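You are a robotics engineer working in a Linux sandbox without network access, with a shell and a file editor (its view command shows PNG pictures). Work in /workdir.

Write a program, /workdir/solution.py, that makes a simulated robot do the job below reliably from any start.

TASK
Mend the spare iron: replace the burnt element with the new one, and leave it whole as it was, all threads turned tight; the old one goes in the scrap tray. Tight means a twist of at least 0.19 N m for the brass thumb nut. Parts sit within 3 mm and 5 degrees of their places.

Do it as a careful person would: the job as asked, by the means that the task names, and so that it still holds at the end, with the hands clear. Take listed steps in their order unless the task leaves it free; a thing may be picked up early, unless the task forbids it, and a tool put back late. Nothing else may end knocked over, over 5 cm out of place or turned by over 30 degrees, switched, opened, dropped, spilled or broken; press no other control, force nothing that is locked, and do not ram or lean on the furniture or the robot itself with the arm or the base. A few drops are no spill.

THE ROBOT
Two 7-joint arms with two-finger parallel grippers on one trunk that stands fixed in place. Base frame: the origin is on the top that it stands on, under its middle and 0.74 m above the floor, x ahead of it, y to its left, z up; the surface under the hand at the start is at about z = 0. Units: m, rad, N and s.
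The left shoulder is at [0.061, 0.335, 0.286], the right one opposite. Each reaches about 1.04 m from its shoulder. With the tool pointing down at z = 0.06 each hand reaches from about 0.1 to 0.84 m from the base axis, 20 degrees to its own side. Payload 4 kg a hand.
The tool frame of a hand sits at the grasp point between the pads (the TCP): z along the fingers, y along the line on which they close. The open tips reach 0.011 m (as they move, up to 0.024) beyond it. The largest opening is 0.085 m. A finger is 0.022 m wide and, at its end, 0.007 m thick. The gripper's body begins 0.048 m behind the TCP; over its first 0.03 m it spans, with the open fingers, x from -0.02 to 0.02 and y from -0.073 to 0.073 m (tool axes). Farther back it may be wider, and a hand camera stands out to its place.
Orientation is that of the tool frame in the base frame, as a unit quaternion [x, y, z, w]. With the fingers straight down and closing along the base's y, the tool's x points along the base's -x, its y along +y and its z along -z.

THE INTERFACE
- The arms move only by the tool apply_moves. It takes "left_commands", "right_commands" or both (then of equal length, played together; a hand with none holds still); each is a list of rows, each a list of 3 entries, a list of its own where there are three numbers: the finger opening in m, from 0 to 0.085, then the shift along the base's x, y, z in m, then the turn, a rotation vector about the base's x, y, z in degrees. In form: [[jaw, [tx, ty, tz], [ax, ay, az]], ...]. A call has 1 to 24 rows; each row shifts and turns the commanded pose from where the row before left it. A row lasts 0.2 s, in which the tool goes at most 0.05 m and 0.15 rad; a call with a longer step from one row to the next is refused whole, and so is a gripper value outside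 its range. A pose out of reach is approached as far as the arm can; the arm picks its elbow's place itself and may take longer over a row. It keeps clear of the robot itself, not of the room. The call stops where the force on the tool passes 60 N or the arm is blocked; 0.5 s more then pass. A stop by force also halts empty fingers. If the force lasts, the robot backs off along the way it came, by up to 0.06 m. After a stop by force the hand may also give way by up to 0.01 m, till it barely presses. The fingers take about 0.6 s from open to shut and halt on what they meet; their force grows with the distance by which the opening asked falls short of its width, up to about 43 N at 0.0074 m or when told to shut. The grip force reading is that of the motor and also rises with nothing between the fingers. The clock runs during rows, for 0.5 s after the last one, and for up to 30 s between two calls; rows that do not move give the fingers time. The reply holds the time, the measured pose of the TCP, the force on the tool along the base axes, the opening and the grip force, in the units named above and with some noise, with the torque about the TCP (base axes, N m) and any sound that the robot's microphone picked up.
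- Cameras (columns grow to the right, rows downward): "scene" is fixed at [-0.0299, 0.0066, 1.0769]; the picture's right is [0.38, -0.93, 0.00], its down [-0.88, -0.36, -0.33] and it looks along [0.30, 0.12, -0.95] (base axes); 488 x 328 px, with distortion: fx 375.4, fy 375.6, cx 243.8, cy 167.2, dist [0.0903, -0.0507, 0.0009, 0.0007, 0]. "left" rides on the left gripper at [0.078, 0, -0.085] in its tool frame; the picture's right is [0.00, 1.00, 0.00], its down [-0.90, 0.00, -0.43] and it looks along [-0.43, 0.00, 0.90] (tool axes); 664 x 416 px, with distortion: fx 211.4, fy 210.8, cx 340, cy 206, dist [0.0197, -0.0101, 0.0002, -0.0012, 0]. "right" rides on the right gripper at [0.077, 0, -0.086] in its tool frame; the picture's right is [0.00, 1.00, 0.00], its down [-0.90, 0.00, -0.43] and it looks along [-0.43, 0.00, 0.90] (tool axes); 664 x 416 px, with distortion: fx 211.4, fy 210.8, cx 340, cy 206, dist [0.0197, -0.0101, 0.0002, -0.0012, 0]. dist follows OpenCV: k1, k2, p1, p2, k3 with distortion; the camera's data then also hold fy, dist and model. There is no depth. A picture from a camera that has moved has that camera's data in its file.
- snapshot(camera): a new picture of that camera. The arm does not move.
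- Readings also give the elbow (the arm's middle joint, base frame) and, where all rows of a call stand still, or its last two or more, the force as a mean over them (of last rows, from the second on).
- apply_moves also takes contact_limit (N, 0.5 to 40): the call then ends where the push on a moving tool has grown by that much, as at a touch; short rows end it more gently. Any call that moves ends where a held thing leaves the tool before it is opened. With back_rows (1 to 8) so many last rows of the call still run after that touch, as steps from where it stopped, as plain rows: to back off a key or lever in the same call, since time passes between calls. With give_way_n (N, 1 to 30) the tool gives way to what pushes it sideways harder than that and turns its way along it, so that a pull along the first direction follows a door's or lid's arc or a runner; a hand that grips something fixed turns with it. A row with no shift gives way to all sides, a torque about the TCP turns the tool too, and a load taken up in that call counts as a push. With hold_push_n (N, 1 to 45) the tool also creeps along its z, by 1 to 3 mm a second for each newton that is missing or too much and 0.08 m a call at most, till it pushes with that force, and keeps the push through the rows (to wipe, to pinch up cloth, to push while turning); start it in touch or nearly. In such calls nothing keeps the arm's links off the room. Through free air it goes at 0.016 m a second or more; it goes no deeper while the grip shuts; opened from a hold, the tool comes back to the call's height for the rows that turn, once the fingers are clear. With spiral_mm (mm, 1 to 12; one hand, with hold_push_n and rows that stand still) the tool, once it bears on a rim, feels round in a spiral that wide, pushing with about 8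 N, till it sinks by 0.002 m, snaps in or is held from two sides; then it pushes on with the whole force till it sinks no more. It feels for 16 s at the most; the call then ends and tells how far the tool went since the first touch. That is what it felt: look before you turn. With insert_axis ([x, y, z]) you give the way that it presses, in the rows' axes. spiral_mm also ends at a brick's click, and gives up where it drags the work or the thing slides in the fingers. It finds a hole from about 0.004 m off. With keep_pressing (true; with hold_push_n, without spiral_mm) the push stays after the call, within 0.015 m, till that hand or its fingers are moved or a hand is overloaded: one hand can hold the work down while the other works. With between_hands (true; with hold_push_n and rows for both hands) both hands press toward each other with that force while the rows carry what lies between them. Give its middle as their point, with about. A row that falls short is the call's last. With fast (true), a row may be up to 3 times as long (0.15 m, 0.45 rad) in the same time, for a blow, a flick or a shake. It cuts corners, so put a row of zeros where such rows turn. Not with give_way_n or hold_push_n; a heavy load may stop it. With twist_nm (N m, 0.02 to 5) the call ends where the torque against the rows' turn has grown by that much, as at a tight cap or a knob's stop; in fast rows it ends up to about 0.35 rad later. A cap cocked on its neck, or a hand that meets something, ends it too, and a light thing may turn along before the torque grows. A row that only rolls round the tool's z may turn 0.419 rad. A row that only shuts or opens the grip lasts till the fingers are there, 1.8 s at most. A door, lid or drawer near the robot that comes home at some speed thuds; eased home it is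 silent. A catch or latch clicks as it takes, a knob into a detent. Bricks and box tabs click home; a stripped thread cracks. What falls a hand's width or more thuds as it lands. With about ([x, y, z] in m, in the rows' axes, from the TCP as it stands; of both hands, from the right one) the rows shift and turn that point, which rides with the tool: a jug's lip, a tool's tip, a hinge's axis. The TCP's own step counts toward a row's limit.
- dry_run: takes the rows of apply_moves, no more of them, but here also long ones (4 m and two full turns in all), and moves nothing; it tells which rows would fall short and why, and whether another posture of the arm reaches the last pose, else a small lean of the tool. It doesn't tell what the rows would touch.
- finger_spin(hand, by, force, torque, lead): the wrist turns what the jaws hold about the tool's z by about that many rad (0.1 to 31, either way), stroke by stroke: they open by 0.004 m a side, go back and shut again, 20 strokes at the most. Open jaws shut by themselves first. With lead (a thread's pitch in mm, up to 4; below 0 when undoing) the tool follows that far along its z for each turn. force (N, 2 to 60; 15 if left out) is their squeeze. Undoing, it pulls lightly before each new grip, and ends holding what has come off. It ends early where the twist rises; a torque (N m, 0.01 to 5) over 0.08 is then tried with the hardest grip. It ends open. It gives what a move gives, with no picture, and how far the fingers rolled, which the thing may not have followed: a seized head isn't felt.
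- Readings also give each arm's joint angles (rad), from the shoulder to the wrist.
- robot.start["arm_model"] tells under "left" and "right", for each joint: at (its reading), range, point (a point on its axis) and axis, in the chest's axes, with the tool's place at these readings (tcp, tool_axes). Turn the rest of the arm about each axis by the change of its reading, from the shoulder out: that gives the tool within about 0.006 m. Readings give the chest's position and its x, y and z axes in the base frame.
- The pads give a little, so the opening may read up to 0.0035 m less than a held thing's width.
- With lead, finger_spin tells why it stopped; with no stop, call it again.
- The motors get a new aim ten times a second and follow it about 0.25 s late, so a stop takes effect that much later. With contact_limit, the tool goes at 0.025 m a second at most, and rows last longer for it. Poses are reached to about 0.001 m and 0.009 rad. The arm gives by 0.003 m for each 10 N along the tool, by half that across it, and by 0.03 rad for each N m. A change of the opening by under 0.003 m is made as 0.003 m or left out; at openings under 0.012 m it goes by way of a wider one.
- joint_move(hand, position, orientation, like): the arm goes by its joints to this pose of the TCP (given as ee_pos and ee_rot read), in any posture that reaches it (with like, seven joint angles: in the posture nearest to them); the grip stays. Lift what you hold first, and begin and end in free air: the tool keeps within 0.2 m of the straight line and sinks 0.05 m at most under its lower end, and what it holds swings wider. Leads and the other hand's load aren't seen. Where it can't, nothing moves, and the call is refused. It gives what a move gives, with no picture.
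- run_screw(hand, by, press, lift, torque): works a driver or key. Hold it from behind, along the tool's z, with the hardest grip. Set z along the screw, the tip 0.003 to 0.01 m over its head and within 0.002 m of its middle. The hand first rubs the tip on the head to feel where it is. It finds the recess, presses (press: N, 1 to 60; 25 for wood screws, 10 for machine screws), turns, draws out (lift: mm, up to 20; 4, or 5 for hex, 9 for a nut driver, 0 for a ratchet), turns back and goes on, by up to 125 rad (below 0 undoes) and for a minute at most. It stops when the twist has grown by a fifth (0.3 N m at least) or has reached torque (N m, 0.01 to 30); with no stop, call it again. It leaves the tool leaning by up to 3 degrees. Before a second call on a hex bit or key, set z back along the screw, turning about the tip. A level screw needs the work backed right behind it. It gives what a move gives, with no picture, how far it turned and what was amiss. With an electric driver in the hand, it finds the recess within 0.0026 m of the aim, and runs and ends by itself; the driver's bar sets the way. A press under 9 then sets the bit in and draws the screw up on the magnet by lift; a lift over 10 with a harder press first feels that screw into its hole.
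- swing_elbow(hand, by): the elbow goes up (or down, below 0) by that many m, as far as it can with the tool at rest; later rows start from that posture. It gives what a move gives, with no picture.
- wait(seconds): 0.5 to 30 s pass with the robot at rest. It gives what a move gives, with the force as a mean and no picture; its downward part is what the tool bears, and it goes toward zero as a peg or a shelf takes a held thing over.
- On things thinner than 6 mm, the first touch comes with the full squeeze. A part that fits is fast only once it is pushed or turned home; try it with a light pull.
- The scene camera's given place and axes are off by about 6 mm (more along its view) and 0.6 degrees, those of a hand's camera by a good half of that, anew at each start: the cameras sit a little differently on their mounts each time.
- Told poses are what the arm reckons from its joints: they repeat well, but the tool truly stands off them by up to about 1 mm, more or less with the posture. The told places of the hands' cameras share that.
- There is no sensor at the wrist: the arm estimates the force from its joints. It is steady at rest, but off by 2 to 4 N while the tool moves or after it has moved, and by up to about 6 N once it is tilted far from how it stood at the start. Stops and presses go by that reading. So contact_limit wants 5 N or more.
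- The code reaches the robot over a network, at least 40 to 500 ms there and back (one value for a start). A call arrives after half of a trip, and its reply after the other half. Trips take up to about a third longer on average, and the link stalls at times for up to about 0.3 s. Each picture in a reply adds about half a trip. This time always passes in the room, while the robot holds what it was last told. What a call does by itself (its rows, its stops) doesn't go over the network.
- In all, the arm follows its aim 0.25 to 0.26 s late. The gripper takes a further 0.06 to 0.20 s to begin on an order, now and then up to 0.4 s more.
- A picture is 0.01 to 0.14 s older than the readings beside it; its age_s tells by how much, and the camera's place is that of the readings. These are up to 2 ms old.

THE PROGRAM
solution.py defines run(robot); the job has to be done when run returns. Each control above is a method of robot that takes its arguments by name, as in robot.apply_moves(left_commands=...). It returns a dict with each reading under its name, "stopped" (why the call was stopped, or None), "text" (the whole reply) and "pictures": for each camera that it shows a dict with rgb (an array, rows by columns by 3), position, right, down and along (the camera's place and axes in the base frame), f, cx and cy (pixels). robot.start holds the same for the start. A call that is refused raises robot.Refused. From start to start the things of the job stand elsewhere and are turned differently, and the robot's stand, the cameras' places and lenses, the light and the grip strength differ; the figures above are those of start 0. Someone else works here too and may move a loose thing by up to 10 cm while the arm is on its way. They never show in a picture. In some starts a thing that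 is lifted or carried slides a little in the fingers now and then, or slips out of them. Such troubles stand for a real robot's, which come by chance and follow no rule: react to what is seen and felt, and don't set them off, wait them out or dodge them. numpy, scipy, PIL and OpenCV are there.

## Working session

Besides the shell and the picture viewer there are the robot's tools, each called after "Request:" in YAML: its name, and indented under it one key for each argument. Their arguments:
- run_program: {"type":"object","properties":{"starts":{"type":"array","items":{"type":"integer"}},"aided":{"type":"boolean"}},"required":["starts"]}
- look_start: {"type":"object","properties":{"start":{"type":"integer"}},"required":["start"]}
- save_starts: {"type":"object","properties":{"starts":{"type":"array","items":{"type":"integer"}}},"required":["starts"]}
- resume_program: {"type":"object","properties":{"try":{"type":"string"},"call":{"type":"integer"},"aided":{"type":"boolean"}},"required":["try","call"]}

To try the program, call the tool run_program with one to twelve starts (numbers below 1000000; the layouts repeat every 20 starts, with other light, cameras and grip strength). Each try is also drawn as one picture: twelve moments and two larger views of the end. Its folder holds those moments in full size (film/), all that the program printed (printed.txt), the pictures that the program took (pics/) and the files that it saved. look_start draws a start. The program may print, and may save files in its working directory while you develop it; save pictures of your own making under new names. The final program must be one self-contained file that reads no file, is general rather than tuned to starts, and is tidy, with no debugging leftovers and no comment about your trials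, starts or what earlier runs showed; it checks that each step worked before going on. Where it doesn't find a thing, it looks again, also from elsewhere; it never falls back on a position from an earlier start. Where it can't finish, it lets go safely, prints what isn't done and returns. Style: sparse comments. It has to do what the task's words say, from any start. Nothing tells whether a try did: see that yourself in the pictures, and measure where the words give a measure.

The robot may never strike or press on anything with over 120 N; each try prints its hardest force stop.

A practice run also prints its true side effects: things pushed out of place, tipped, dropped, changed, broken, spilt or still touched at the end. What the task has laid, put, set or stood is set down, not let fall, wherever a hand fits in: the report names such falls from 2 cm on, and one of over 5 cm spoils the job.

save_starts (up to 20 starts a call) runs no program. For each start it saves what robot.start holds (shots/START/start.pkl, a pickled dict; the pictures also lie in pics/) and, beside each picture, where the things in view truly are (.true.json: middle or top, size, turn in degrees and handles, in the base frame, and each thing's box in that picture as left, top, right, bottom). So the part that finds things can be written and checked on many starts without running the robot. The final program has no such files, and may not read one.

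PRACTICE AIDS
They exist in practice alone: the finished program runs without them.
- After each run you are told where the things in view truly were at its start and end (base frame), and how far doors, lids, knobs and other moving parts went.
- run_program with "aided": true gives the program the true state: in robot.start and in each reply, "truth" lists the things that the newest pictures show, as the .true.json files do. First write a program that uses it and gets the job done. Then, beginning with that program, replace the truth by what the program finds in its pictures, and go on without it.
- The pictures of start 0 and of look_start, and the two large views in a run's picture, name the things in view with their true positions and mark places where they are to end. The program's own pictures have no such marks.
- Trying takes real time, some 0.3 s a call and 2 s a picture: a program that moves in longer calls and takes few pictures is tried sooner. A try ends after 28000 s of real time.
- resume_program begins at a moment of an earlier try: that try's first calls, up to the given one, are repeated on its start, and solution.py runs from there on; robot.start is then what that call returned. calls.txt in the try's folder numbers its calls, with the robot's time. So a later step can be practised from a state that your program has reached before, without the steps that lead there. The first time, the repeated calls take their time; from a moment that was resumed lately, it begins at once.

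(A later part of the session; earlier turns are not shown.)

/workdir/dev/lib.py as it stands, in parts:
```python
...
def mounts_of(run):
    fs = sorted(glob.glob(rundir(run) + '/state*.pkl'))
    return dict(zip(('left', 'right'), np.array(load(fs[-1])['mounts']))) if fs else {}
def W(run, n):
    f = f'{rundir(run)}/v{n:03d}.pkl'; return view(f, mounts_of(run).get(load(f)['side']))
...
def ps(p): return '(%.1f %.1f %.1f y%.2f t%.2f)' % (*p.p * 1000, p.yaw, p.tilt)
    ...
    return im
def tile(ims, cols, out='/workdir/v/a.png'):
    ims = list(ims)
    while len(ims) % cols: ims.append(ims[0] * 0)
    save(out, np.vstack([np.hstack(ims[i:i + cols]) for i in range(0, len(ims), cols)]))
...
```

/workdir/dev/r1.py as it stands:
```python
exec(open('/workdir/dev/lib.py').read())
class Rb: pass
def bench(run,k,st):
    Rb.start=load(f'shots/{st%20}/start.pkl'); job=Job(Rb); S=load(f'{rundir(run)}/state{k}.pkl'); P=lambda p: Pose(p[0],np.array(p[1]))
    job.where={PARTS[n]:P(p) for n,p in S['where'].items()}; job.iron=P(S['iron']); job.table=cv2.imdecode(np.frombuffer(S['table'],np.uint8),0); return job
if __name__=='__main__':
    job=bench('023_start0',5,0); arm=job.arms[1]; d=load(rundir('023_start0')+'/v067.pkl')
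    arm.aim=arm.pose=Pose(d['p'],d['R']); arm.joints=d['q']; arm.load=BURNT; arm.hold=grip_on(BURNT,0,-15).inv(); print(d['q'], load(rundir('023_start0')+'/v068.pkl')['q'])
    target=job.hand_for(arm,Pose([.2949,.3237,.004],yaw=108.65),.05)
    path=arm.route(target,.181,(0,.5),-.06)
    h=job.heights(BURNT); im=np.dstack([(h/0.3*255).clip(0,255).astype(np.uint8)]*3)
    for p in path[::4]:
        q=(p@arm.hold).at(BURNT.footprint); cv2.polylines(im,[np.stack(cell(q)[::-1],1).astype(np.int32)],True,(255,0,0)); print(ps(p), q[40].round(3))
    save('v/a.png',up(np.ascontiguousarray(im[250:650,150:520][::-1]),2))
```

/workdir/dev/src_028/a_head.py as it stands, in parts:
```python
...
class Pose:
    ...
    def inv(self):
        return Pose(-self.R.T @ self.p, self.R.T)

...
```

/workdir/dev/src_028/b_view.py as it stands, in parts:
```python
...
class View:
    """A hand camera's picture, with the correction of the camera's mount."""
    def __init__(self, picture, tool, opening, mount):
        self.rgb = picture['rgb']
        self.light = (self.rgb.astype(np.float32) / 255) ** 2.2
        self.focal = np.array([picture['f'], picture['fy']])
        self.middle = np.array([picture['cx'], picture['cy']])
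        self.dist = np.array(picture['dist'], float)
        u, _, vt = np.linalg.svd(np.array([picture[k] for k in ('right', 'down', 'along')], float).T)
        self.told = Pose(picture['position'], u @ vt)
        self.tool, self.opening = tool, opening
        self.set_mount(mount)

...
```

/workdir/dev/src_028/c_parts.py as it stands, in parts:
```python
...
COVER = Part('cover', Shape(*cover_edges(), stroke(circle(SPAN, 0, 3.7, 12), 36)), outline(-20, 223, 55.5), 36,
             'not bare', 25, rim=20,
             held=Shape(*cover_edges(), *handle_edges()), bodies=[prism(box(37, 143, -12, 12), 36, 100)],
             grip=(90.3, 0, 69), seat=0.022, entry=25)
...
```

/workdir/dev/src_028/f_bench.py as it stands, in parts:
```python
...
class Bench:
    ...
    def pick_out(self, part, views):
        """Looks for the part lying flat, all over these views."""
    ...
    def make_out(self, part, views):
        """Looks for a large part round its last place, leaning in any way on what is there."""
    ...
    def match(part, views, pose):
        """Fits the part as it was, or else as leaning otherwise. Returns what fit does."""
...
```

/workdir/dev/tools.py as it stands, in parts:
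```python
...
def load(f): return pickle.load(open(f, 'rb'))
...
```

Request:
run_program:
  starts: [103,105,102,108,110]
  aided: true

```text
start 103: the program ran to its end; ended at 919 s after 508 calls; force stops 0; side effects: none; picture: runs/029_start103/film.png
truly, at the start (base frame, m): new element middle [0.276, -0.294, 0.012], turned -106.0 degrees; iron cover middle [0.28, 0.072, 0.072], turned -90.0 degrees; brass thumb nut middle [0.28, 0.173, 0.064], turned -90.0 degrees; brass thumb nut middle [0.28, -0.008, 0.064], turned -90.0 degrees; scrap tray top [0.286, 0.432, 0.004], turned -73.0 degrees; soleplate middle [0.28, 0.072, 0.038], turned -90.0 degrees; rubber service mat middle [0.28, 0.07, 0.005], turned -90.0 degrees; iron leaflet middle [0.618, 0.107, 0.133], turned -91.0 degrees; scrap tray middle [0.286, 0.432, 0.014], turned -73.0 degrees
truly, at the end (base frame, m): iron cover middle [0.279, 0.07, 0.072], turned -90.0 degrees; brass thumb nut middle [0.28, 0.172, 0.064], turned 113.0 degrees; brass thumb nut middle [0.279, -0.009, 0.064], turned 115.0 degrees; burnt element middle [0.286, 0.433, 0.016], turned -73.0 degrees; scrap tray top [0.286, 0.432, 0.004], turned -73.0 degrees; rubber service mat middle [0.28, 0.07, 0.005], turned -90.0 degrees; soleplate middle [0.279, 0.071, 0.038], turned -90.0 degrees; scrap tray middle [0.286, 0.432, 0.014], turned -73.0 degrees; iron leaflet middle [0.618, 0.107, 0.133], turned -91.0 degrees
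Trying to fit the pressure plate: the pressure plate slipped.
step 10 ok t 916.2 calls 506
The iron is mended.

start 105: the program ran to its end; ended at 842 s after 513 calls; force stops 0; side effects: none; picture: runs/029_start105/film.png
truly, at the start (base frame, m): new element middle [0.298, -0.265, 0.012], turned 122.0 degrees; iron cover middle [0.28, 0.022, 0.072], turned -90.0 degrees; brass thumb nut middle [0.28, 0.123, 0.064], turned -90.0 degrees; brass thumb nut middle [0.28, -0.058, 0.064], turned -90.0 degrees; scrap tray top [0.294, 0.345, 0.004], turned -89.0 degrees; iron leaflet middle [0.626, 0.058, 0.133], turned -89.0 degrees; rubber service mat middle [0.28, 0.02, 0.005], turned -90.0 degrees; soleplate middle [0.28, 0.022, 0.038], turned -90.0 degrees; scrap tray middle [0.294, 0.345, 0.014], turned -89.0 degrees
truly, at the end (base frame, m): new element middle [0.276, 0.026, 0.033], turned -91.0 degrees; pressure plate middle [0.276, 0.027, 0.036], turned -90.0 degrees; iron cover middle [0.276, 0.025, 0.072], turned -90.0 degrees; brass thumb nut middle [0.276, 0.126, 0.064], turned -162.0 degrees; brass thumb nut middle [0.275, -0.055, 0.064], turned -130.0 degrees; burnt element middle [0.294, 0.348, 0.016], turned 92.0 degrees; scrap tray top [0.294, 0.345, 0.004], turned -89.0 degrees; rubber service mat middle [0.279, 0.021, 0.005], turned -90.0 degrees; soleplate middle [0.276, 0.025, 0.038], turned -90.0 degrees; iron leaflet middle [0.626, 0.058, 0.133], turned -89.0 degrees; scrap tray middle [0.294, 0.345, 0.014], turned -89.0 degrees
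step 10 ok t 839.4 calls 511
The iron is mended.

start 102: the program ran to its end; ended at 1059 s after 584 calls; force stops 0; side effects: none; picture: runs/029_start102/film.png
truly, at the start (base frame, m): new element middle [0.224, -0.479, 0.012], turned -149.0 degrees; iron cover middle [0.23, -0.128, 0.072], turned -90.0 degrees; brass thumb nut middle [0.23, -0.027, 0.064], turned -90.0 degrees; brass thumb nut middle [0.23, -0.208, 0.064], turned -90.0 degrees; scrap tray top [0.266, 0.213, 0.004], turned -104.0 degrees; iron leaflet middle [0.574, -0.162, 0.133], turned -90.0 degrees; soleplate middle [0.23, -0.128, 0.038], turned -90.0 degrees; rubber service mat middle [0.23, -0.13, 0.005], turned -90.0 degrees; scrap tray middle [0.266, 0.213, 0.014], turned -104.0 degrees
truly, at the end (base frame, m): iron cover middle [0.228, -0.131, 0.072], turned -90.0 degrees; brass thumb nut middle [0.228, -0.028, 0.064], turned -148.0 degrees; brass thumb nut middle [0.227, -0.209, 0.064], turned 168.0 degrees; burnt element middle [0.266, 0.213, 0.016], turned -104.0 degrees; scrap tray top [0.266, 0.213, 0.004], turned -104.0 degrees; rubber service mat middle [0.229, -0.131, 0.005], turned -90.0 degrees; soleplate middle [0.228, -0.13, 0.038], turned -90.0 degrees; striped t-shirt middle [0.168, -0.861, 0.032], its own corners (two of the hem, then the upper outer ends) [[0.089, -0.865, 0.001], [0.161, -0.857, 0.001], [0.217, -0.959, 0.001], [0.113, -0.784, 0.001]], the middle of its top edge [0.252, -0.883, 0.005], 20% lying open; iron leaflet middle [0.574, -0.162, 0.133], turned -90.0 degrees
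Trying to fit the pressure plate: the pressure plate slipped.
step 10 ok t 1056.7 calls 582
The iron is mended.

start 108: the program ran to its end; ended at 979 s after 543 calls; force stops 0; side effects: none; picture: runs/029_start108/film.png
truly, at the start (base frame, m): new element middle [0.273, -0.459, 0.012], turned -43.0 degrees; iron cover middle [0.23, -0.128, 0.072], turned -90.0 degrees; brass thumb nut middle [0.23, -0.027, 0.064], turned -90.0 degrees; brass thumb nut middle [0.23, -0.208, 0.064], turned -90.0 degrees; scrap tray top [0.233, 0.227, 0.004], turned -85.0 degrees; iron leaflet middle [0.574, -0.13, 0.133], turned -90.0 degrees; soleplate middle [0.23, -0.128, 0.038], turned -90.0 degrees; rubber service mat middle [0.23, -0.13, 0.005], turned -90.0 degrees; scrap tray middle [0.233, 0.227, 0.014], turned -85.0 degrees
truly, at the end (base frame, m): iron cover middle [0.231, -0.129, 0.072], turned -90.0 degrees; brass thumb nut middle [0.23, -0.029, 0.064], turned -139.0 degrees; brass thumb nut middle [0.231, -0.21, 0.064], turned -101.0 degrees; burnt element middle [0.234, 0.227, 0.016], turned -85.0 degrees; scrap tray top [0.233, 0.227, 0.004], turned -85.0 degrees; rubber service mat middle [0.23, -0.13, 0.005], turned -90.0 degrees; soleplate middle [0.231, -0.13, 0.038], turned -90.0 degrees; striped t-shirt middle [0.168, -0.861, 0.032], its own corners (two of the hem, then the upper outer ends) [[0.089, -0.865, 0.001], [0.161, -0.857, 0.001], [0.218, -0.959, 0.001], [0.114, -0.784, 0.001]], the middle of its top edge [0.252, -0.883, 0.005], 20% lying open; iron leaflet middle [0.574, -0.13, 0.133], turned -90.0 degrees
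step 10 ok t 976.2 calls 541
The iron is mended.

start 110: the program ran to its end; ended at 934 s after 552 calls; force stops 0; side effects: none; picture: runs/029_start110/film.png
truly, at the start (base frame, m): new element middle [0.255, -0.323, 0.012], turned -143.0 degrees; iron cover middle [0.28, -0.028, 0.072], turned -90.0 degrees; brass thumb nut middle [0.28, 0.073, 0.064], turned -90.0 degrees; brass thumb nut middle [0.28, -0.108, 0.064], turned -90.0 degrees; scrap tray top [0.269, 0.326, 0.004], turned -96.0 degrees; iron leaflet middle [0.626, -0.024, 0.133], turned -89.0 degrees; soleplate middle [0.28, -0.028, 0.038], turned -90.0 degrees; scrap tray middle [0.269, 0.326, 0.014], turned -96.0 degrees; rubber service mat middle [0.28, -0.03, 0.005], turned -90.0 degrees
truly, at the end (base frame, m): new element middle [0.277, -0.027, 0.033], turned -90.0 degrees; pressure plate middle [0.276, -0.027, 0.036], turned -90.0 degrees; iron cover middle [0.278, -0.03, 0.072], turned -90.0 degrees; brass thumb nut middle [0.278, 0.072, 0.064], turned -117.0 degrees; brass thumb nut middle [0.277, -0.109, 0.064], turned -164.0 degrees; burnt element middle [0.27, 0.326, 0.016], turned 84.0 degrees; scrap tray top [0.269, 0.326, 0.004], turned -96.0 degrees; rubber service mat middle [0.28, -0.03, 0.005], turned -90.0 degrees; soleplate middle [0.277, -0.03, 0.038], turned -90.0 degrees; iron leaflet middle [0.626, -0.024, 0.133], turned -89.0 degrees; scrap tray middle [0.269, 0.326, 0.014], turned -96.0 degrees
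step 10 ok t 931.4 calls 550
The iron is mended.
```

```bash
cd /workdir && ls runs/028_start105/pics/*.png | tail -22 | xargs -n1 basename | tr '\n' ' '; tail -60 runs/028_start105/calls.txt | tr '\n' ';'; cat > dev/pv.py <<'EOF'
"""pv.py RUN n1 n2 ...: tiles the program's own pictures by call number"""
import sys,glob,cv2,numpy as np,json
run=sys.argv[1]; ims=[]
for n in sys.argv[2:]:
    f=glob.glob(f'/workdir/runs/{run}/pics/{int(n):03d}_*.png')[0]; im=cv2.imread(f); j=json.load(open(f[:-4]+'.json'))
    cv2.putText(im,f.split('/')[-1][:-4]+' '+str([round(x*1000) for x in j['position']]),(4,14),0,0.5,(0,255,255),1); ims.append(im)
while len(ims)%3: ims.append(ims[0]*0)
cv2.imwrite('/workdir/v/a.png',np.vstack([np.hstack(ims[i:i+3]) for i in range(0,len(ims),3)]))
EOF
```

```text
325_right.png 328_right.png 332_right.png 335_right.png 337_right.png 339_right.png 341_right.png 344_right.png 345_right.png 347_right.png 350_right.png 354_right.png 359_right.png 363_right.png 365_right.png 367_right.png 372_right.png 375_right.png 378_right.png 381_right.png 384_right.png 387_right.png 285 469.2 s apply_moves;286 469.3 s snapshot;287 470.6 s apply_moves;288 472.0 s apply_moves;289 473.4 s apply_moves;290 473.5 s snapshot;291 475.8 s apply_moves;292 476.8 s apply_moves;293 477.0 s snapshot;294 478.6 s apply_moves;295 478.7 s snapshot;296 479.8 s apply_moves;297 479.9 s snapshot;298 481.2 s apply_moves;299 481.3 s snapshot;300 482.2 s apply_moves;301 483.4 s apply_moves;302 483.5 s snapshot;303 483.7 s snapshot;304 484.5 s apply_moves;305 484.6 s snapshot;306 485.5 s apply_moves;307 486.7 s apply_moves;308 486.8 s snapshot;309 488.8 s apply_moves;310 490.0 s apply_moves;311 491.2 s apply_moves;312 491.3 s snapshot;313 492.4 s apply_moves;314 494.8 s apply_moves;315 495.7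 s apply_moves;316 495.8 s snapshot;317 496.9 s apply_moves;318 498.1 s apply_moves;319 503.6 s apply_moves;320 503.7 s snapshot;321 508.0 s apply_moves;322 508.1 s snapshot;323 512.4 s apply_moves;324 512.5 s snapshot;325 517.1 s apply_moves;326 522.6 s apply_moves;327 523.4 s apply_moves;328 523.5 s snapshot;329 524.4 s apply_moves;330 525.2 s apply_moves;331 525.3 s snapshot;332 526.2 s apply_moves;333 527.0 s apply_moves;334 527.1 s snapshot;335 528.0 s apply_moves;336 528.8 s apply_moves;337 529.0 s snapshot;338 529.9 s apply_moves;339 530.8 s apply_moves;340 530.9 s snapshot;341 531.8 s apply_moves;342 532.6 s apply_moves;343 532.7 s snapshot;344 533.6 s apply_moves;
```

```bash
cd /workdir && python dev/pv.py 028_start105 350 354 359 363 365 367 372 375 387
```

```text
(no output)
```

View /workdir/v/a.png

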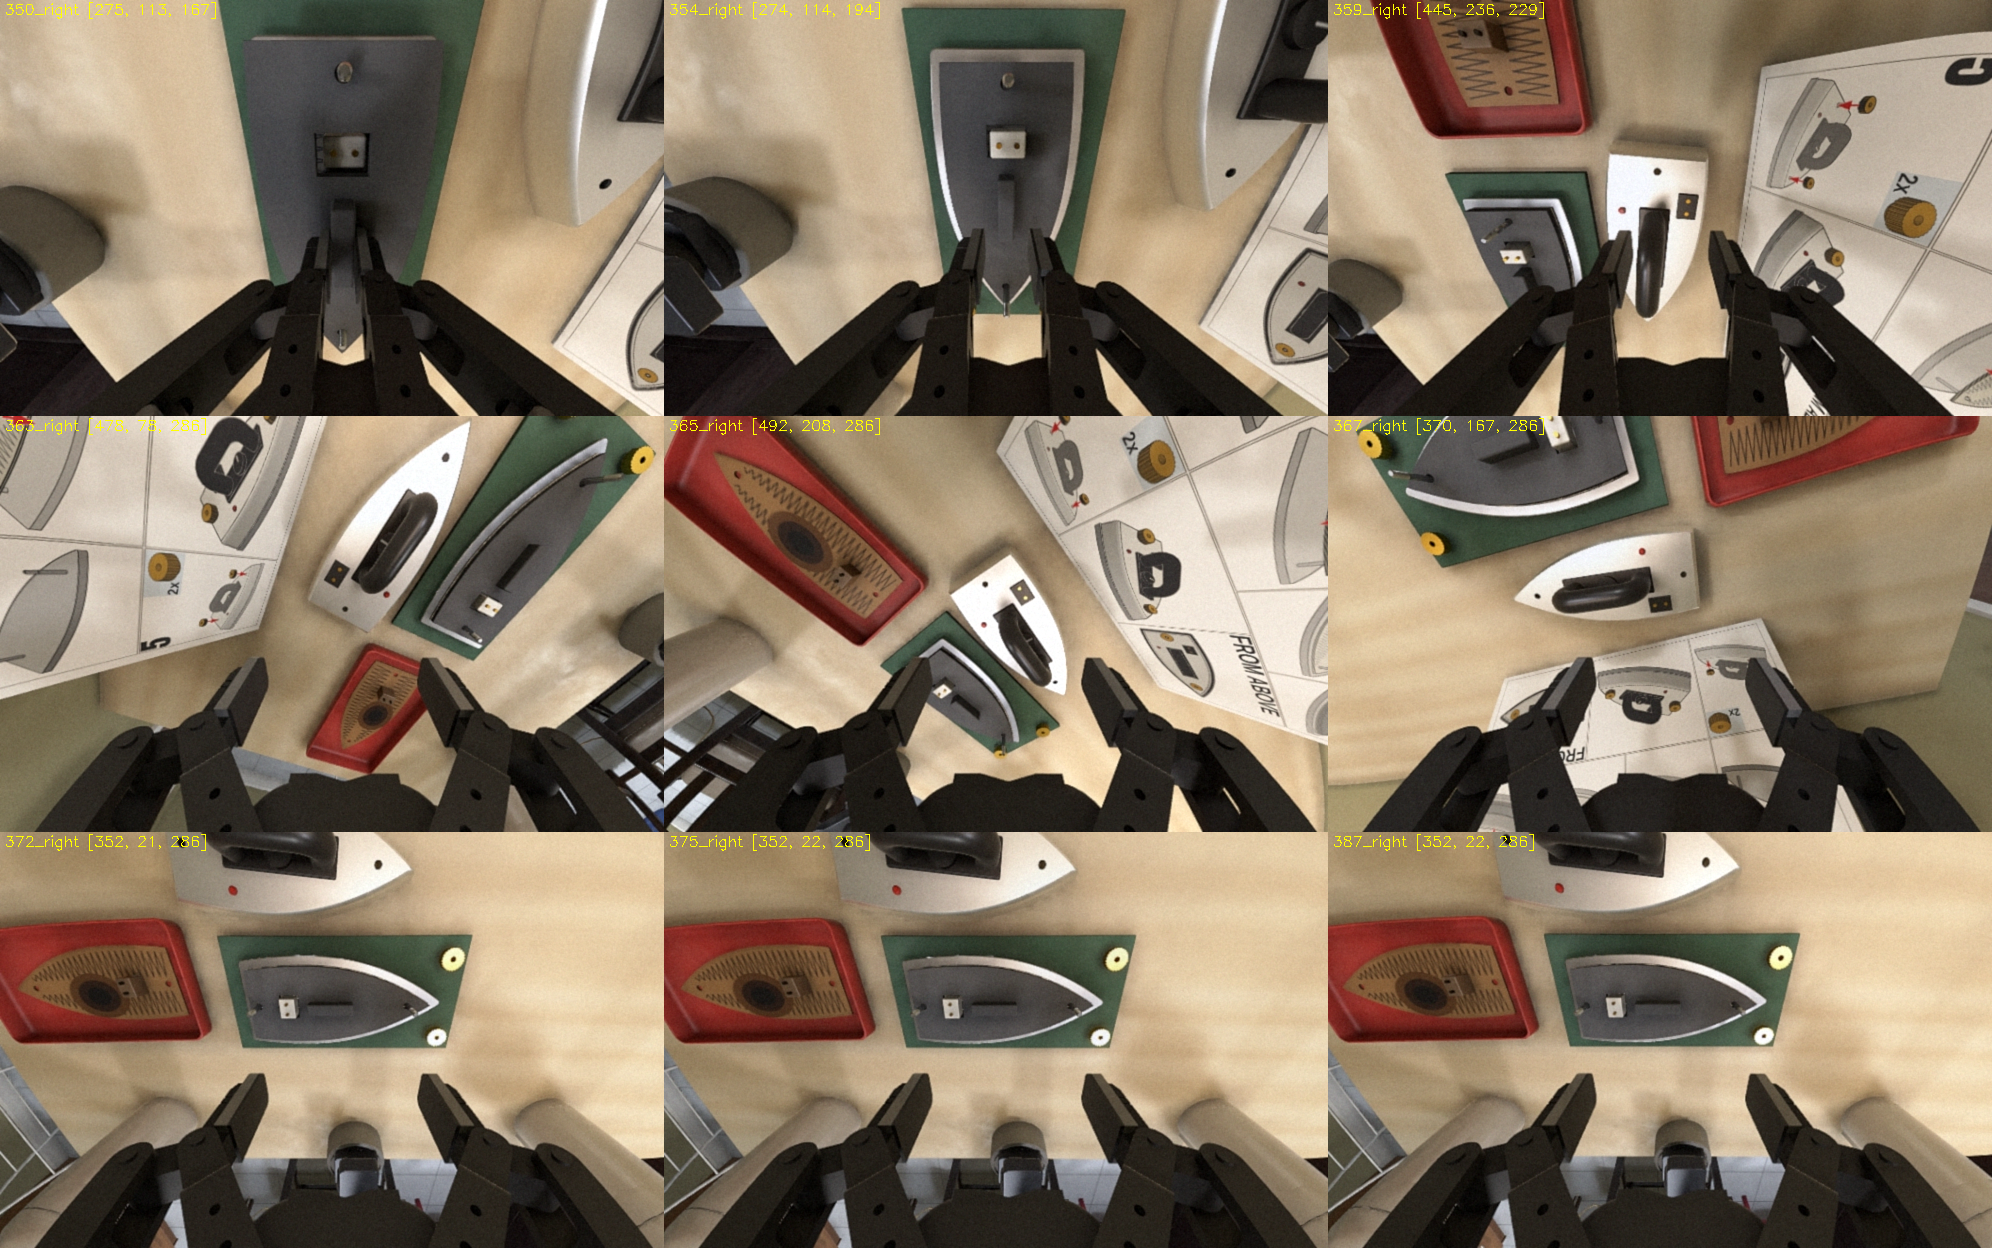

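```bash
cd /workdir && cat >> dev/lib.py <<'EOF'
import json
def P(run, n, mounts, opening=0.085):
    """a picture of a final-build run"""
    f = glob.glob(f'/workdir/runs/{run}/pics/{n:03d}_*.png')[0]; pic = json.load(open(f[:-4] + '.json')); side = f[:-4].split('_')[-1]
    pic['rgb'] = cv2.imread(f)[..., ::-1].copy()
    u, _, vt = np.linalg.svd(np.array([pic[k] for k in ('right', 'down', 'along')], float).T)
    ref = W(mounts, 1 if side == 'left' else 2); tool = Pose(pic['position'], u @ vt) @ ref.told.inv() @ ref.tool
    v = View(pic, tool, opening, mounts_of(mounts)[side]); v.name = f; v.side = side; return v
EOF
cat > dev/m8.py <<'EOF'
exec(open('/workdir/dev/r1.py').read().split("if __name__")[0])
vs=[P('028_start105',n,'029_start105') for n in (363,365,367)]
for r in range(5):
    job=bench('029_start105',8,5); last=job.where[COVER]; ok=job.make_out(COVER,vs); p=job.where[COVER]
    print(ps(last),ok,ps(p),job.match(COVER,vs,p)[1:])
job=bench('029_start105',8,5); print(job.pick_out(COVER,vs),ps(job.where[COVER]),job.match(COVER,vs,job.where[COVER])[1:])
EOF
python dev/m8.py
```

```text
(444.2 249.3 -0.2 y-90.06 t0.00) True (486.9 216.8 47.4 y-143.54 t80.86) (np.float32(0.5568673), 0.6238244514106583)
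(444.2 249.3 -0.2 y-90.06 t0.00) True (488.6 207.3 37.6 y-164.98 t78.78) (np.float32(0.537475), 0.6332288401253918)
(444.2 249.3 -0.2 y-90.06 t0.00) True (479.2 208.7 64.7 y-154.25 t82.89) (np.float32(0.5249503), 0.5956112852664577)
(444.2 249.3 -0.2 y-90.06 t0.00) True (429.4 169.0 -0.2 y-95.41 t0.00) (np.float32(0.9222973), 0.6185997910135841)
(444.2 249.3 -0.2 y-90.06 t0.00) True (429.3 169.1 -0.2 y-95.42 t0.00) (np.float32(0.9222973), 0.6185997910135841)
True (429.3 169.0 -0.1 y-95.36 t0.00) (np.float32(0.9222973), 0.6185997910135841)
```

```bash
cd /workdir && python - <<'EOF'
import glob,json
for f in sorted(glob.glob('runs/028_start103/pics/*.json'),key=lambda f:int(f.split('/')[-1].split('_')[0])):
    j=json.load(open(f)); n=f.split('/')[-1][:-5]
    print(n[:-4].rstrip('_r')+n.split('_')[1][0],'%d,%d,%d'%tuple(round(x*1000) for x in j['position']),end=' | ')
EOF
```

```text
000l 452,497,367 | 000_ss 64,176,1138 | 000r 299,-26,381 | 003l 456,350,336 | 006r 457,-350,337 | 010r 278,121,266 | 012r 370,65,296 | 015r 284,18,266 | 020l 280,127,267 | 022l 372,71,298 | 025l 286,24,267 | 033r 349,207,232 | 035r 308,101,231 | 040r 308,101,171 | 047r 308,101,171 | 055r 309,102,173 | 061r 308,102,173 | 068r 308,101,173 | 076r 308,101,175 | 082r 308,101,176 | 088r 309,102,175 | 095r 308,101,177 | 105r 208,145,198 | 110r 405,-55,162 | 117r 405,-56,172 | 122r 353,13,231 | 124r 294,-84,231 | 128r 295,-85,172 | 134r 295,-84,173 | 140r 295,-84,172 | 146r 295,-84,172 | 152r 296,-84,173 | 159r 295,-84,174 | 165r 295,-84,175 | 172r 295,-84,175 | 178r 295,-84,177 | 188r 206,-23,198 | 197r 292,-100,286 | 199r 294,30,287 | 203r 176,-24,286 | 207r 343,24,234 | 210r 336,154,234 | 215r 221,93,234 | 220r 415,6,171 | 224r 429,136,171 | 228r 306,94,171 | 233r 352,-249,171 | 236r 414,-136,171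 | 239r 284,-127,172 | 244r 328,-34,287 | 248r 203,44,171 | 251r 154,164,171 | 255r 65,70,291 | 265l 64,-140,171 | 268l 150,-238,171 | 272l 201,-118,171 | 277l 242,-71,197 | 280l 361,-124,197 | 282l 358,6,276 | 286l 367,-120,173 | 288l 367,-120,123 | 293l 367,-120,154 | 296l 305,-54,162 | 301l 305,-55,171 | 305l 278,159,251 | 307l 279,158,202 | 311l 278,158,262 | 315l 432,269,220 | 320l 432,268,228 | 324l 279,161,196 | 326l 279,161,146 | 329l 279,161,160 | 331l 279,161,205 | 335l 424,22,162 | 341l 424,21,171 | 344l 421,460,286 | 348l 278,226,180 | 350l 277,221,130 | 354l 277,221,191 | 357l 241,574,162 | 359l 242,575,152 | 365l 239,579,162 | 369l 313,-160,165 | 371l 312,-161,115 | 375l 312,-161,155 | 378l 228,196,199 | 380l 345,213,200 | 382l 280,213,200 | 384l 279,216,185 | 388l 279,217,171 | 389l 279,217,171 | 391l 279,216,171 | 394l 278,216,159 | 398l 279,218,181 | 402l 422,22,172 | 404l 422,22,122 | 408l 422,22,163 | 411l 214,161,207 | 413l 343,161,207 | 415l 278,162,207 | 417l 279,161,195 | 421l 279,161,183 | 422l 279,161,183 | 424l 279,161,182 | 427l 279,161,169 | 431l 279,161,195 | 435l 428,269,229 | 437l 428,268,180 | 441l 429,269,220 | 444l 217,154,263 | 446l 343,159,264 | 448l 279,158,264 | 450l 278,158,233 | 453l 279,157,222 | 454l 279,157,222 | 456l 279,157,220 | 460l 278,156,208 | 464l 278,157,257 | 470r 208,144,257 | 474r 383,-1,174 | 479r 356,-126,286 | 482r 382,0,287 | 484r 256,-30,287 | 491l 88,-34,290 | 497l 183,-122,171 | 500l 222,2,171 | 504l 94,13,292 | 508l 195,-68,171 | 511l 226,58,171 | 517l 316,-217,171 | 520l 433,-274,171 | 523l 434,-144,171 | 525l 404,-55,286 | 529l 174,36,234 | 532l 292,-16,234 | 535l 289,114,234 | 540l 142,60,171 | 543l 259,3,234 | 546l 262,134,234 | 551l 142,-179,171 | 554l 241,-264,171 | 558l 275,-140,171 | 560l 405,-100,286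 | 565l 173,-4,234 | 568l 289,-63,233 | 571l 294,66,223 | 575l 144,19,171 | 578l 256,-45,234 | 581l 268,84,187 | 586l 144,-221,171 | 590l 240,-307,172 | 594l 278,-183,170 | 596l 406,101,286 | 601r 281,173,171 | 604r 244,298,171 | 608r 147,212,171 | 614r 309,-85,235 | 617r 313,43,224 | 620r 194,-7,234 | 624r 283,-113,180 | 627r 283,16,171 | 630r 165,-38,187 | 633r 209,144,257 | 638r 291,-9,173 | 640r 292,-10,124 | 645r 291,-10,154 | 649r 209,145,212 | 652r 209,144,178 | 653r 209,144,178 | 655r 309,101,177 | 658r 209,144,177 | 664r 209,145,176 | 669r 209,145,176 | 675r 209,145,175 | 681r 209,144,176 | 687r 209,144,174 | 692r 208,144,174 | 698r 209,144,172 | 703r 208,145,173 | 710r 209,144,171 | 715r 209,145,172 | 725r 205,-22,256 | 729r 294,-18,174 | 733r 271,-120,286 | 735r 268,10,286 | 738r 152,-47,286 | 743r 356,-29,235 | 746r 362,100,234 | 749r 242,51,224 | 753r 315,7,235 | 756r 304,135,235 | 760r 192,71,234 | 764r 113,85,158 | 770r 318,28,287 | 772r 305,156,286 | 775r 193,90,285 | 779r 175,0,291 | 782r 120,119,291 | 785r 37,19,291 | 791r 404,-116,170 | 794r 438,9,171 | 797r 310,-12,171 | 802r 430,145,171 | 805r 427,274,171 | 808r 311,217,171 | 812r 417,286,143 | 821r 398,144,286 | 823r 389,273,286 | 825r 275,211,286 | 831l 436,253,171 | 834l 547,320,186 | 839l 439,393,171 | 844r 249,117,172 | 847r 209,240,187 | 851r 113,152,171 | 858l 358,296,171 | 861l 459,379,171 | 864l 342,435,171 | 866l 427,205,287 | 870l 203,73,234 | 874l 327,39,234 | 877l 304,167,234 | 882r 302,265,171 | 885r 264,390,171 | 890r 166,304,291 | 895r 344,118,234 | 898r 326,247,223 | 902r 218,176,234 | 905r 207,-22,256 | 909r 318,239,222 | 911r 319,239,172 | 916r 319,236,186 | 924r 332,94,286 | 927r 313,222,286 | 936r 332,95,286 | 940r 315,222,287 | 949r 333,94,286 | 954r 314,223,286 | 963r 332,94,286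 | 967r 315,222,286 | 976r 332,94,287 | 980r 314,222,287 | 
```

```bash
cd /workdir && python dev/pv.py 028_start103 188 197 199 203 244 277 286 474 909; awk '$1>=150 && $1<=172' runs/028_start103/calls.txt | tr '\n' ';'
```

```text
150 313.5 s apply_moves;151 314.8 s apply_moves;152 315.6 s apply_moves;153 316.9 s apply_moves;154 318.4 s apply_moves;155 319.2 s apply_moves;156 319.4 s snapshot;157 323.8 s apply_moves;158 325.4 s apply_moves;159 326.2 s apply_moves;160 328.1 s apply_moves;161 333.7 s apply_moves;162 339.2 s apply_moves;163 340.1 s apply_moves;164 340.2 s snapshot;165 344.6 s apply_moves;166 344.8 s snapshot;167 349.1 s apply_moves;168 351.5 s swing_elbow;169 351.6 s snapshot;170 358.1 s apply_moves;171 360.7 s apply_moves;172 361.6 s apply_moves;
```

View /workdir/v/a.png

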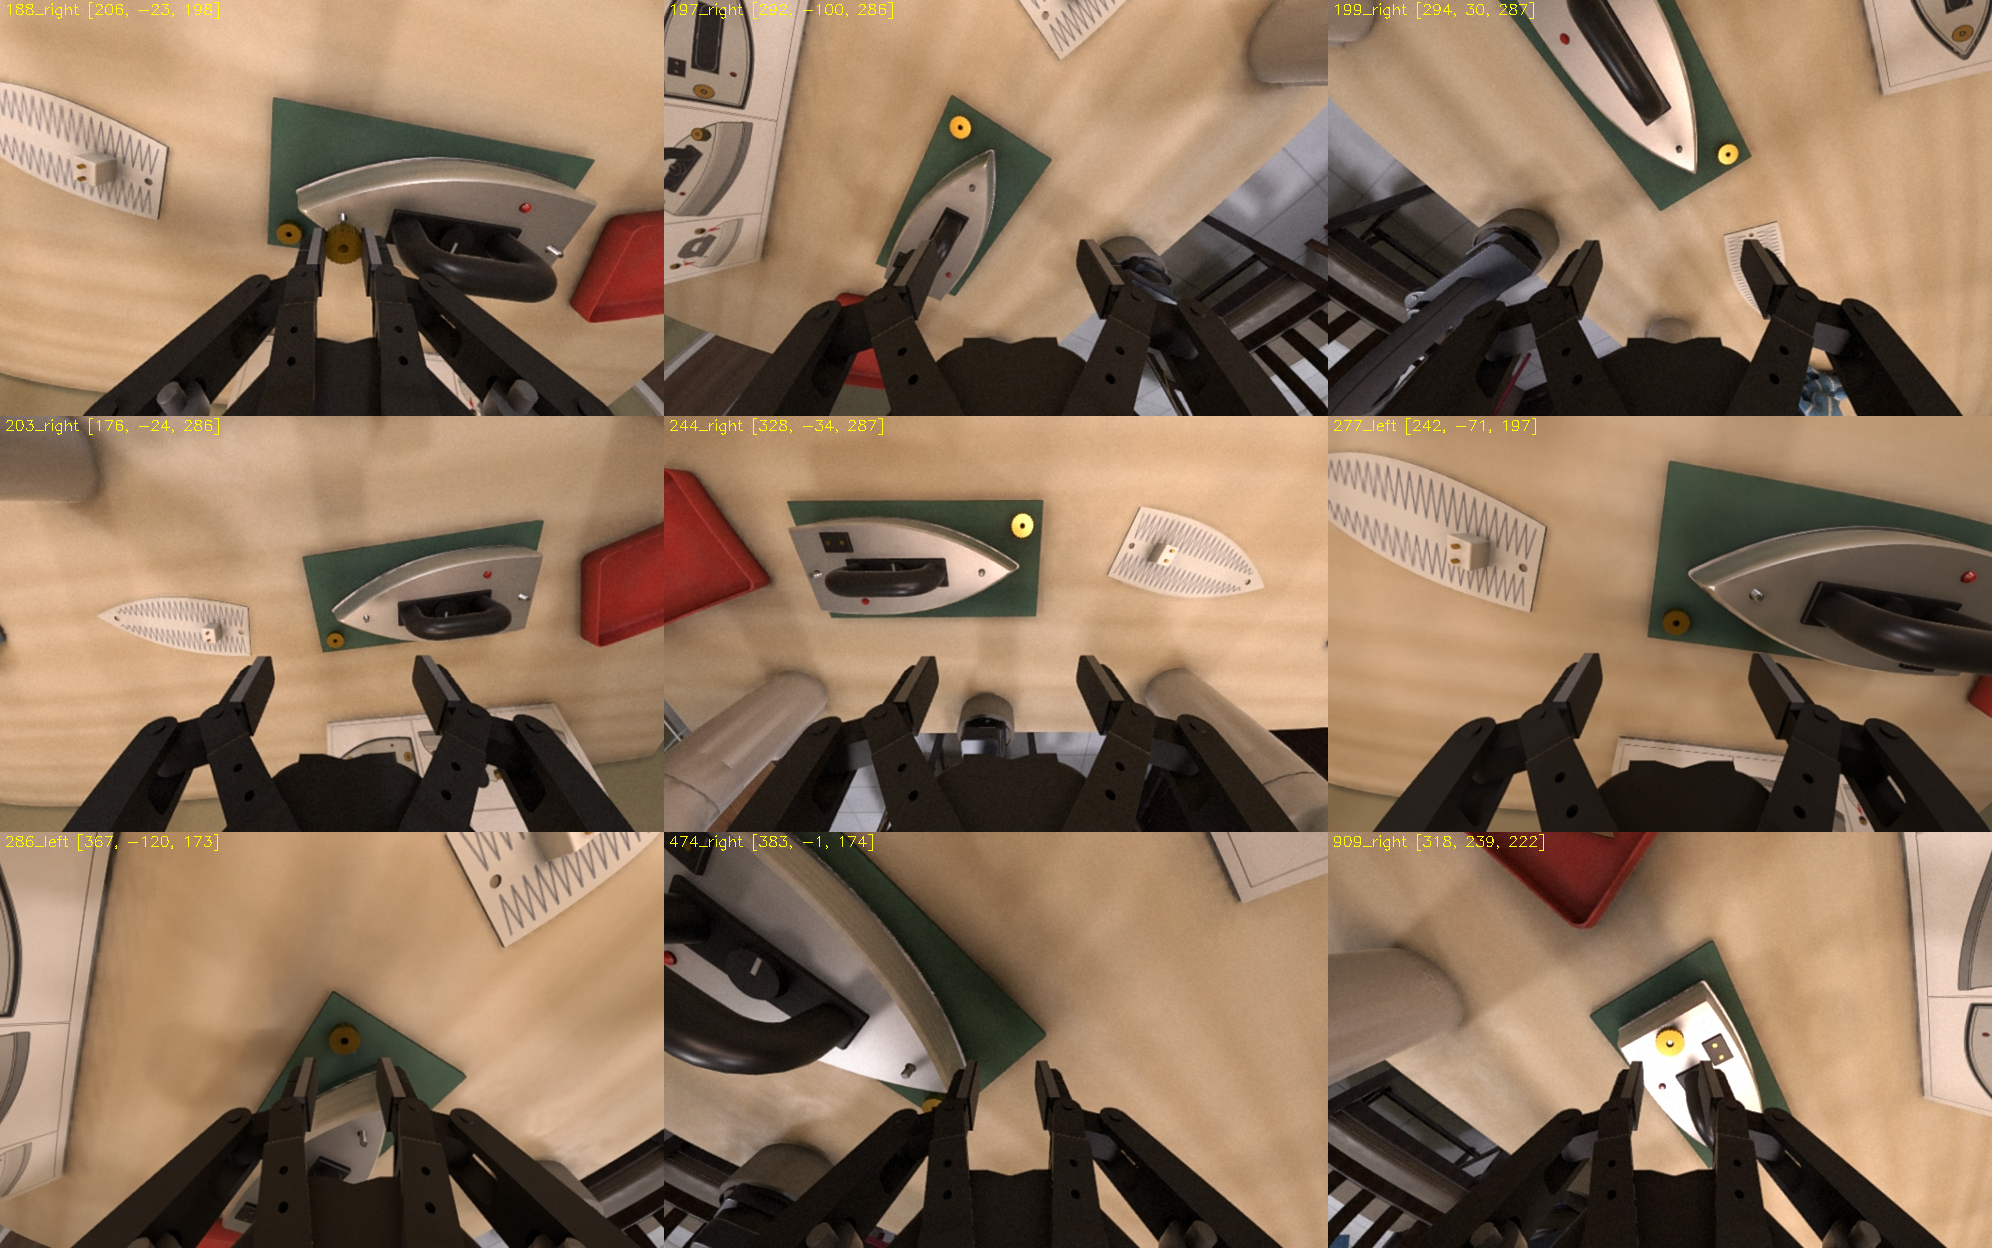

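```bash
cd /workdir && cat > dev/pl.py <<'EOF'
import glob,json,sys
for f in sorted(glob.glob(f'runs/{sys.argv[1]}/pics/*.json'),key=lambda f:int(f.split('/')[-1].split('_')[0])):
    j=json.load(open(f)); n,s=f.split('/')[-1][:-5].split('_')
    if int(sys.argv[2])<=int(n)<=int(sys.argv[3]): print(n+s[0],'%d,%d,%d'%tuple(round(x*1000) for x in j['position']),end=' | ')
print()
EOF
python dev/pl.py 028_start102 240 520; python dev/pl.py 028_start108 240 450; tail -32 runs/028_start103/calls.txt | tr '\n' ';'
```

```text
241l 373,-174,171 | 245l 409,176,286 | 250r 229,12,185 | 252r 227,12,136 | 257r 227,12,197 | 260r 299,347,170 | 262r 301,346,160 | 267r 300,346,169 | 272r 364,-393,151 | 274r 357,-398,103 | 278r 357,-398,142 | 281r 164,30,187 | 283r 293,30,187 | 285r 229,30,187 | 287r 227,35,170 | 291r 227,35,156 | 292r 227,35,156 | 294r 227,35,155 | 301r 226,35,149 | 303r 227,35,155 | 308r 227,35,149 | 310r 227,35,154 | 315r 227,37,147 | 318r 227,38,150 | 323r 226,40,145 | 325r 227,39,148 | 330r 227,39,145 | 332r 227,40,147 | 337r 228,40,144 | 339r 227,40,146 | 344r 228,40,143 | 346r 227,40,146 | 352r 227,40,142 | 354r 226,40,145 | 359r 227,40,142 | 361r 228,41,144 | 366r 227,41,141 | 370r 328,-334,125 | 380r 328,-316,135 | 385r 338,-90,287 | 390r 329,-364,165 | 392r 329,-363,115 | 397r 329,-364,157 | 400r 160,11,200 | 402r 291,11,199 | 404r 225,12,200 | 406r 227,10,188 | 409r 226,11,174 | 410r 226,11,174 | 412r 227,11,173 | 415r 227,13,160 | 417r 227,8,176 | 420r 226,7,164 | 424r 226,7,187 | 429r 372,-175,172 | 431r 374,-175,123 | 435r 374,-175,162 | 438r 177,-10,208 | 440r 291,-40,209 | 442r 227,-41,208 | 444r 228,-40,195 | 447r 227,-40,182 | 448r 227,-40,183 | 450r 228,-39,182 | 456r 228,-40,169 | 460r 226,-40,195 | 464r 383,83,230 | 466r 385,83,180 | 470r 384,83,220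 | 474r 190,15,265 | 476r 290,-42,265 | 478r 226,-43,264 | 481r 227,-43,228 | 486r 227,-43,223 | 488r 226,-43,228 | 491r 227,-44,214 | 492r 227,-44,214 | 494r 226,-44,214 | 497r 226,-44,202 | 501r 226,-44,251 | 507l 252,44,256 | 511l 296,-330,173 | 513l 295,-331,124 | 517l 295,-331,154 | 520l 251,45,212 | 
243l 376,-177,171 | 247l 407,170,286 | 252r 231,12,186 | 254r 231,11,137 | 259r 231,11,198 | 262r 224,366,169 | 264r 221,365,159 | 269r 222,365,169 | 275r 310,-494,142 | 277r 301,-485,94 | 281r 301,-484,134 | 285r 196,-113,180 | 287r 295,-165,181 | 289r 231,-165,180 | 292r 230,-166,168 | 295r 231,-166,153 | 302r 276,-521,129 | 307r 276,-522,143 | 315r 339,-92,286 | 321l 276,-285,133 | 323l 276,-304,86 | 328l 276,-304,126 | 331l 165,36,171 | 333l 294,34,171 | 335l 230,35,171 | 337l 232,32,159 | 340l 232,34,144 | 341l 232,34,144 | 343l 232,34,141 | 348l 232,34,137 | 350l 231,35,139 | 356l 232,34,135 | 358l 232,36,137 | 363l 233,35,133 | 365l 232,36,135 | 370l 230,35,132 | 372l 231,36,133 | 377l 231,36,131 | 379l 231,37,133 | 382l 232,38,121 | 386l 231,57,140 | 391l 378,-176,171 | 393l 378,-177,122 | 397l 378,-176,162 | 400l 168,-49,208 | 402l 297,-50,208 | 404l 232,-50,207 | 406l 231,-50,196 | 409l 232,-50,182 | 410l 232,-50,182 | 412l 231,-49,181 | 415l 230,-51,170 | 417l 231,-43,175 | 421l 231,-43,163 | 425l 231,-40,189 | 429l 386,82,228 | 431l 386,82,178 | 435l 387,82,219 | 438l 168,-52,264 | 440l 295,-53,264 | 442l 230,-52,264 | 444l 230,-52,226 | 448l 230,-52,214 | 449l 230,-52,214 | 
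888 1861.5 s swing_elbow;889 1861.7 s snapshot;890 1867.4 s apply_moves;891 1872.9 s apply_moves;892 1875.1 s apply_moves;893 1876.4 s apply_moves;894 1881.6 s joint_move;895 1882.5 s apply_moves;896 1888.8 s apply_moves;897 1890.1 s apply_moves;898 1890.3 s snapshot;899 1896.0 s apply_moves;900 1896.9 s apply_moves;901 1898.5 s swing_elbow;902 1898.7 s snapshot;903 1904.4 s apply_moves;904 1909.8 s apply_moves;905 1912.1 s apply_moves;906 1913.5 s apply_moves;907 1919.4 s joint_move;908 1920.3 s apply_moves;909 1926.7 s apply_moves;910 1928.1 s apply_moves;911 1928.3 s snapshot;912 1934.0 s apply_moves;913 1934.8 s apply_moves;914 1936.3 s swing_elbow;915 1936.5 s snapshot;916 1943.0 s apply_moves;917 1948.5 s apply_moves;918 1950.8 s apply_moves;919 1951.6 s apply_moves;
```

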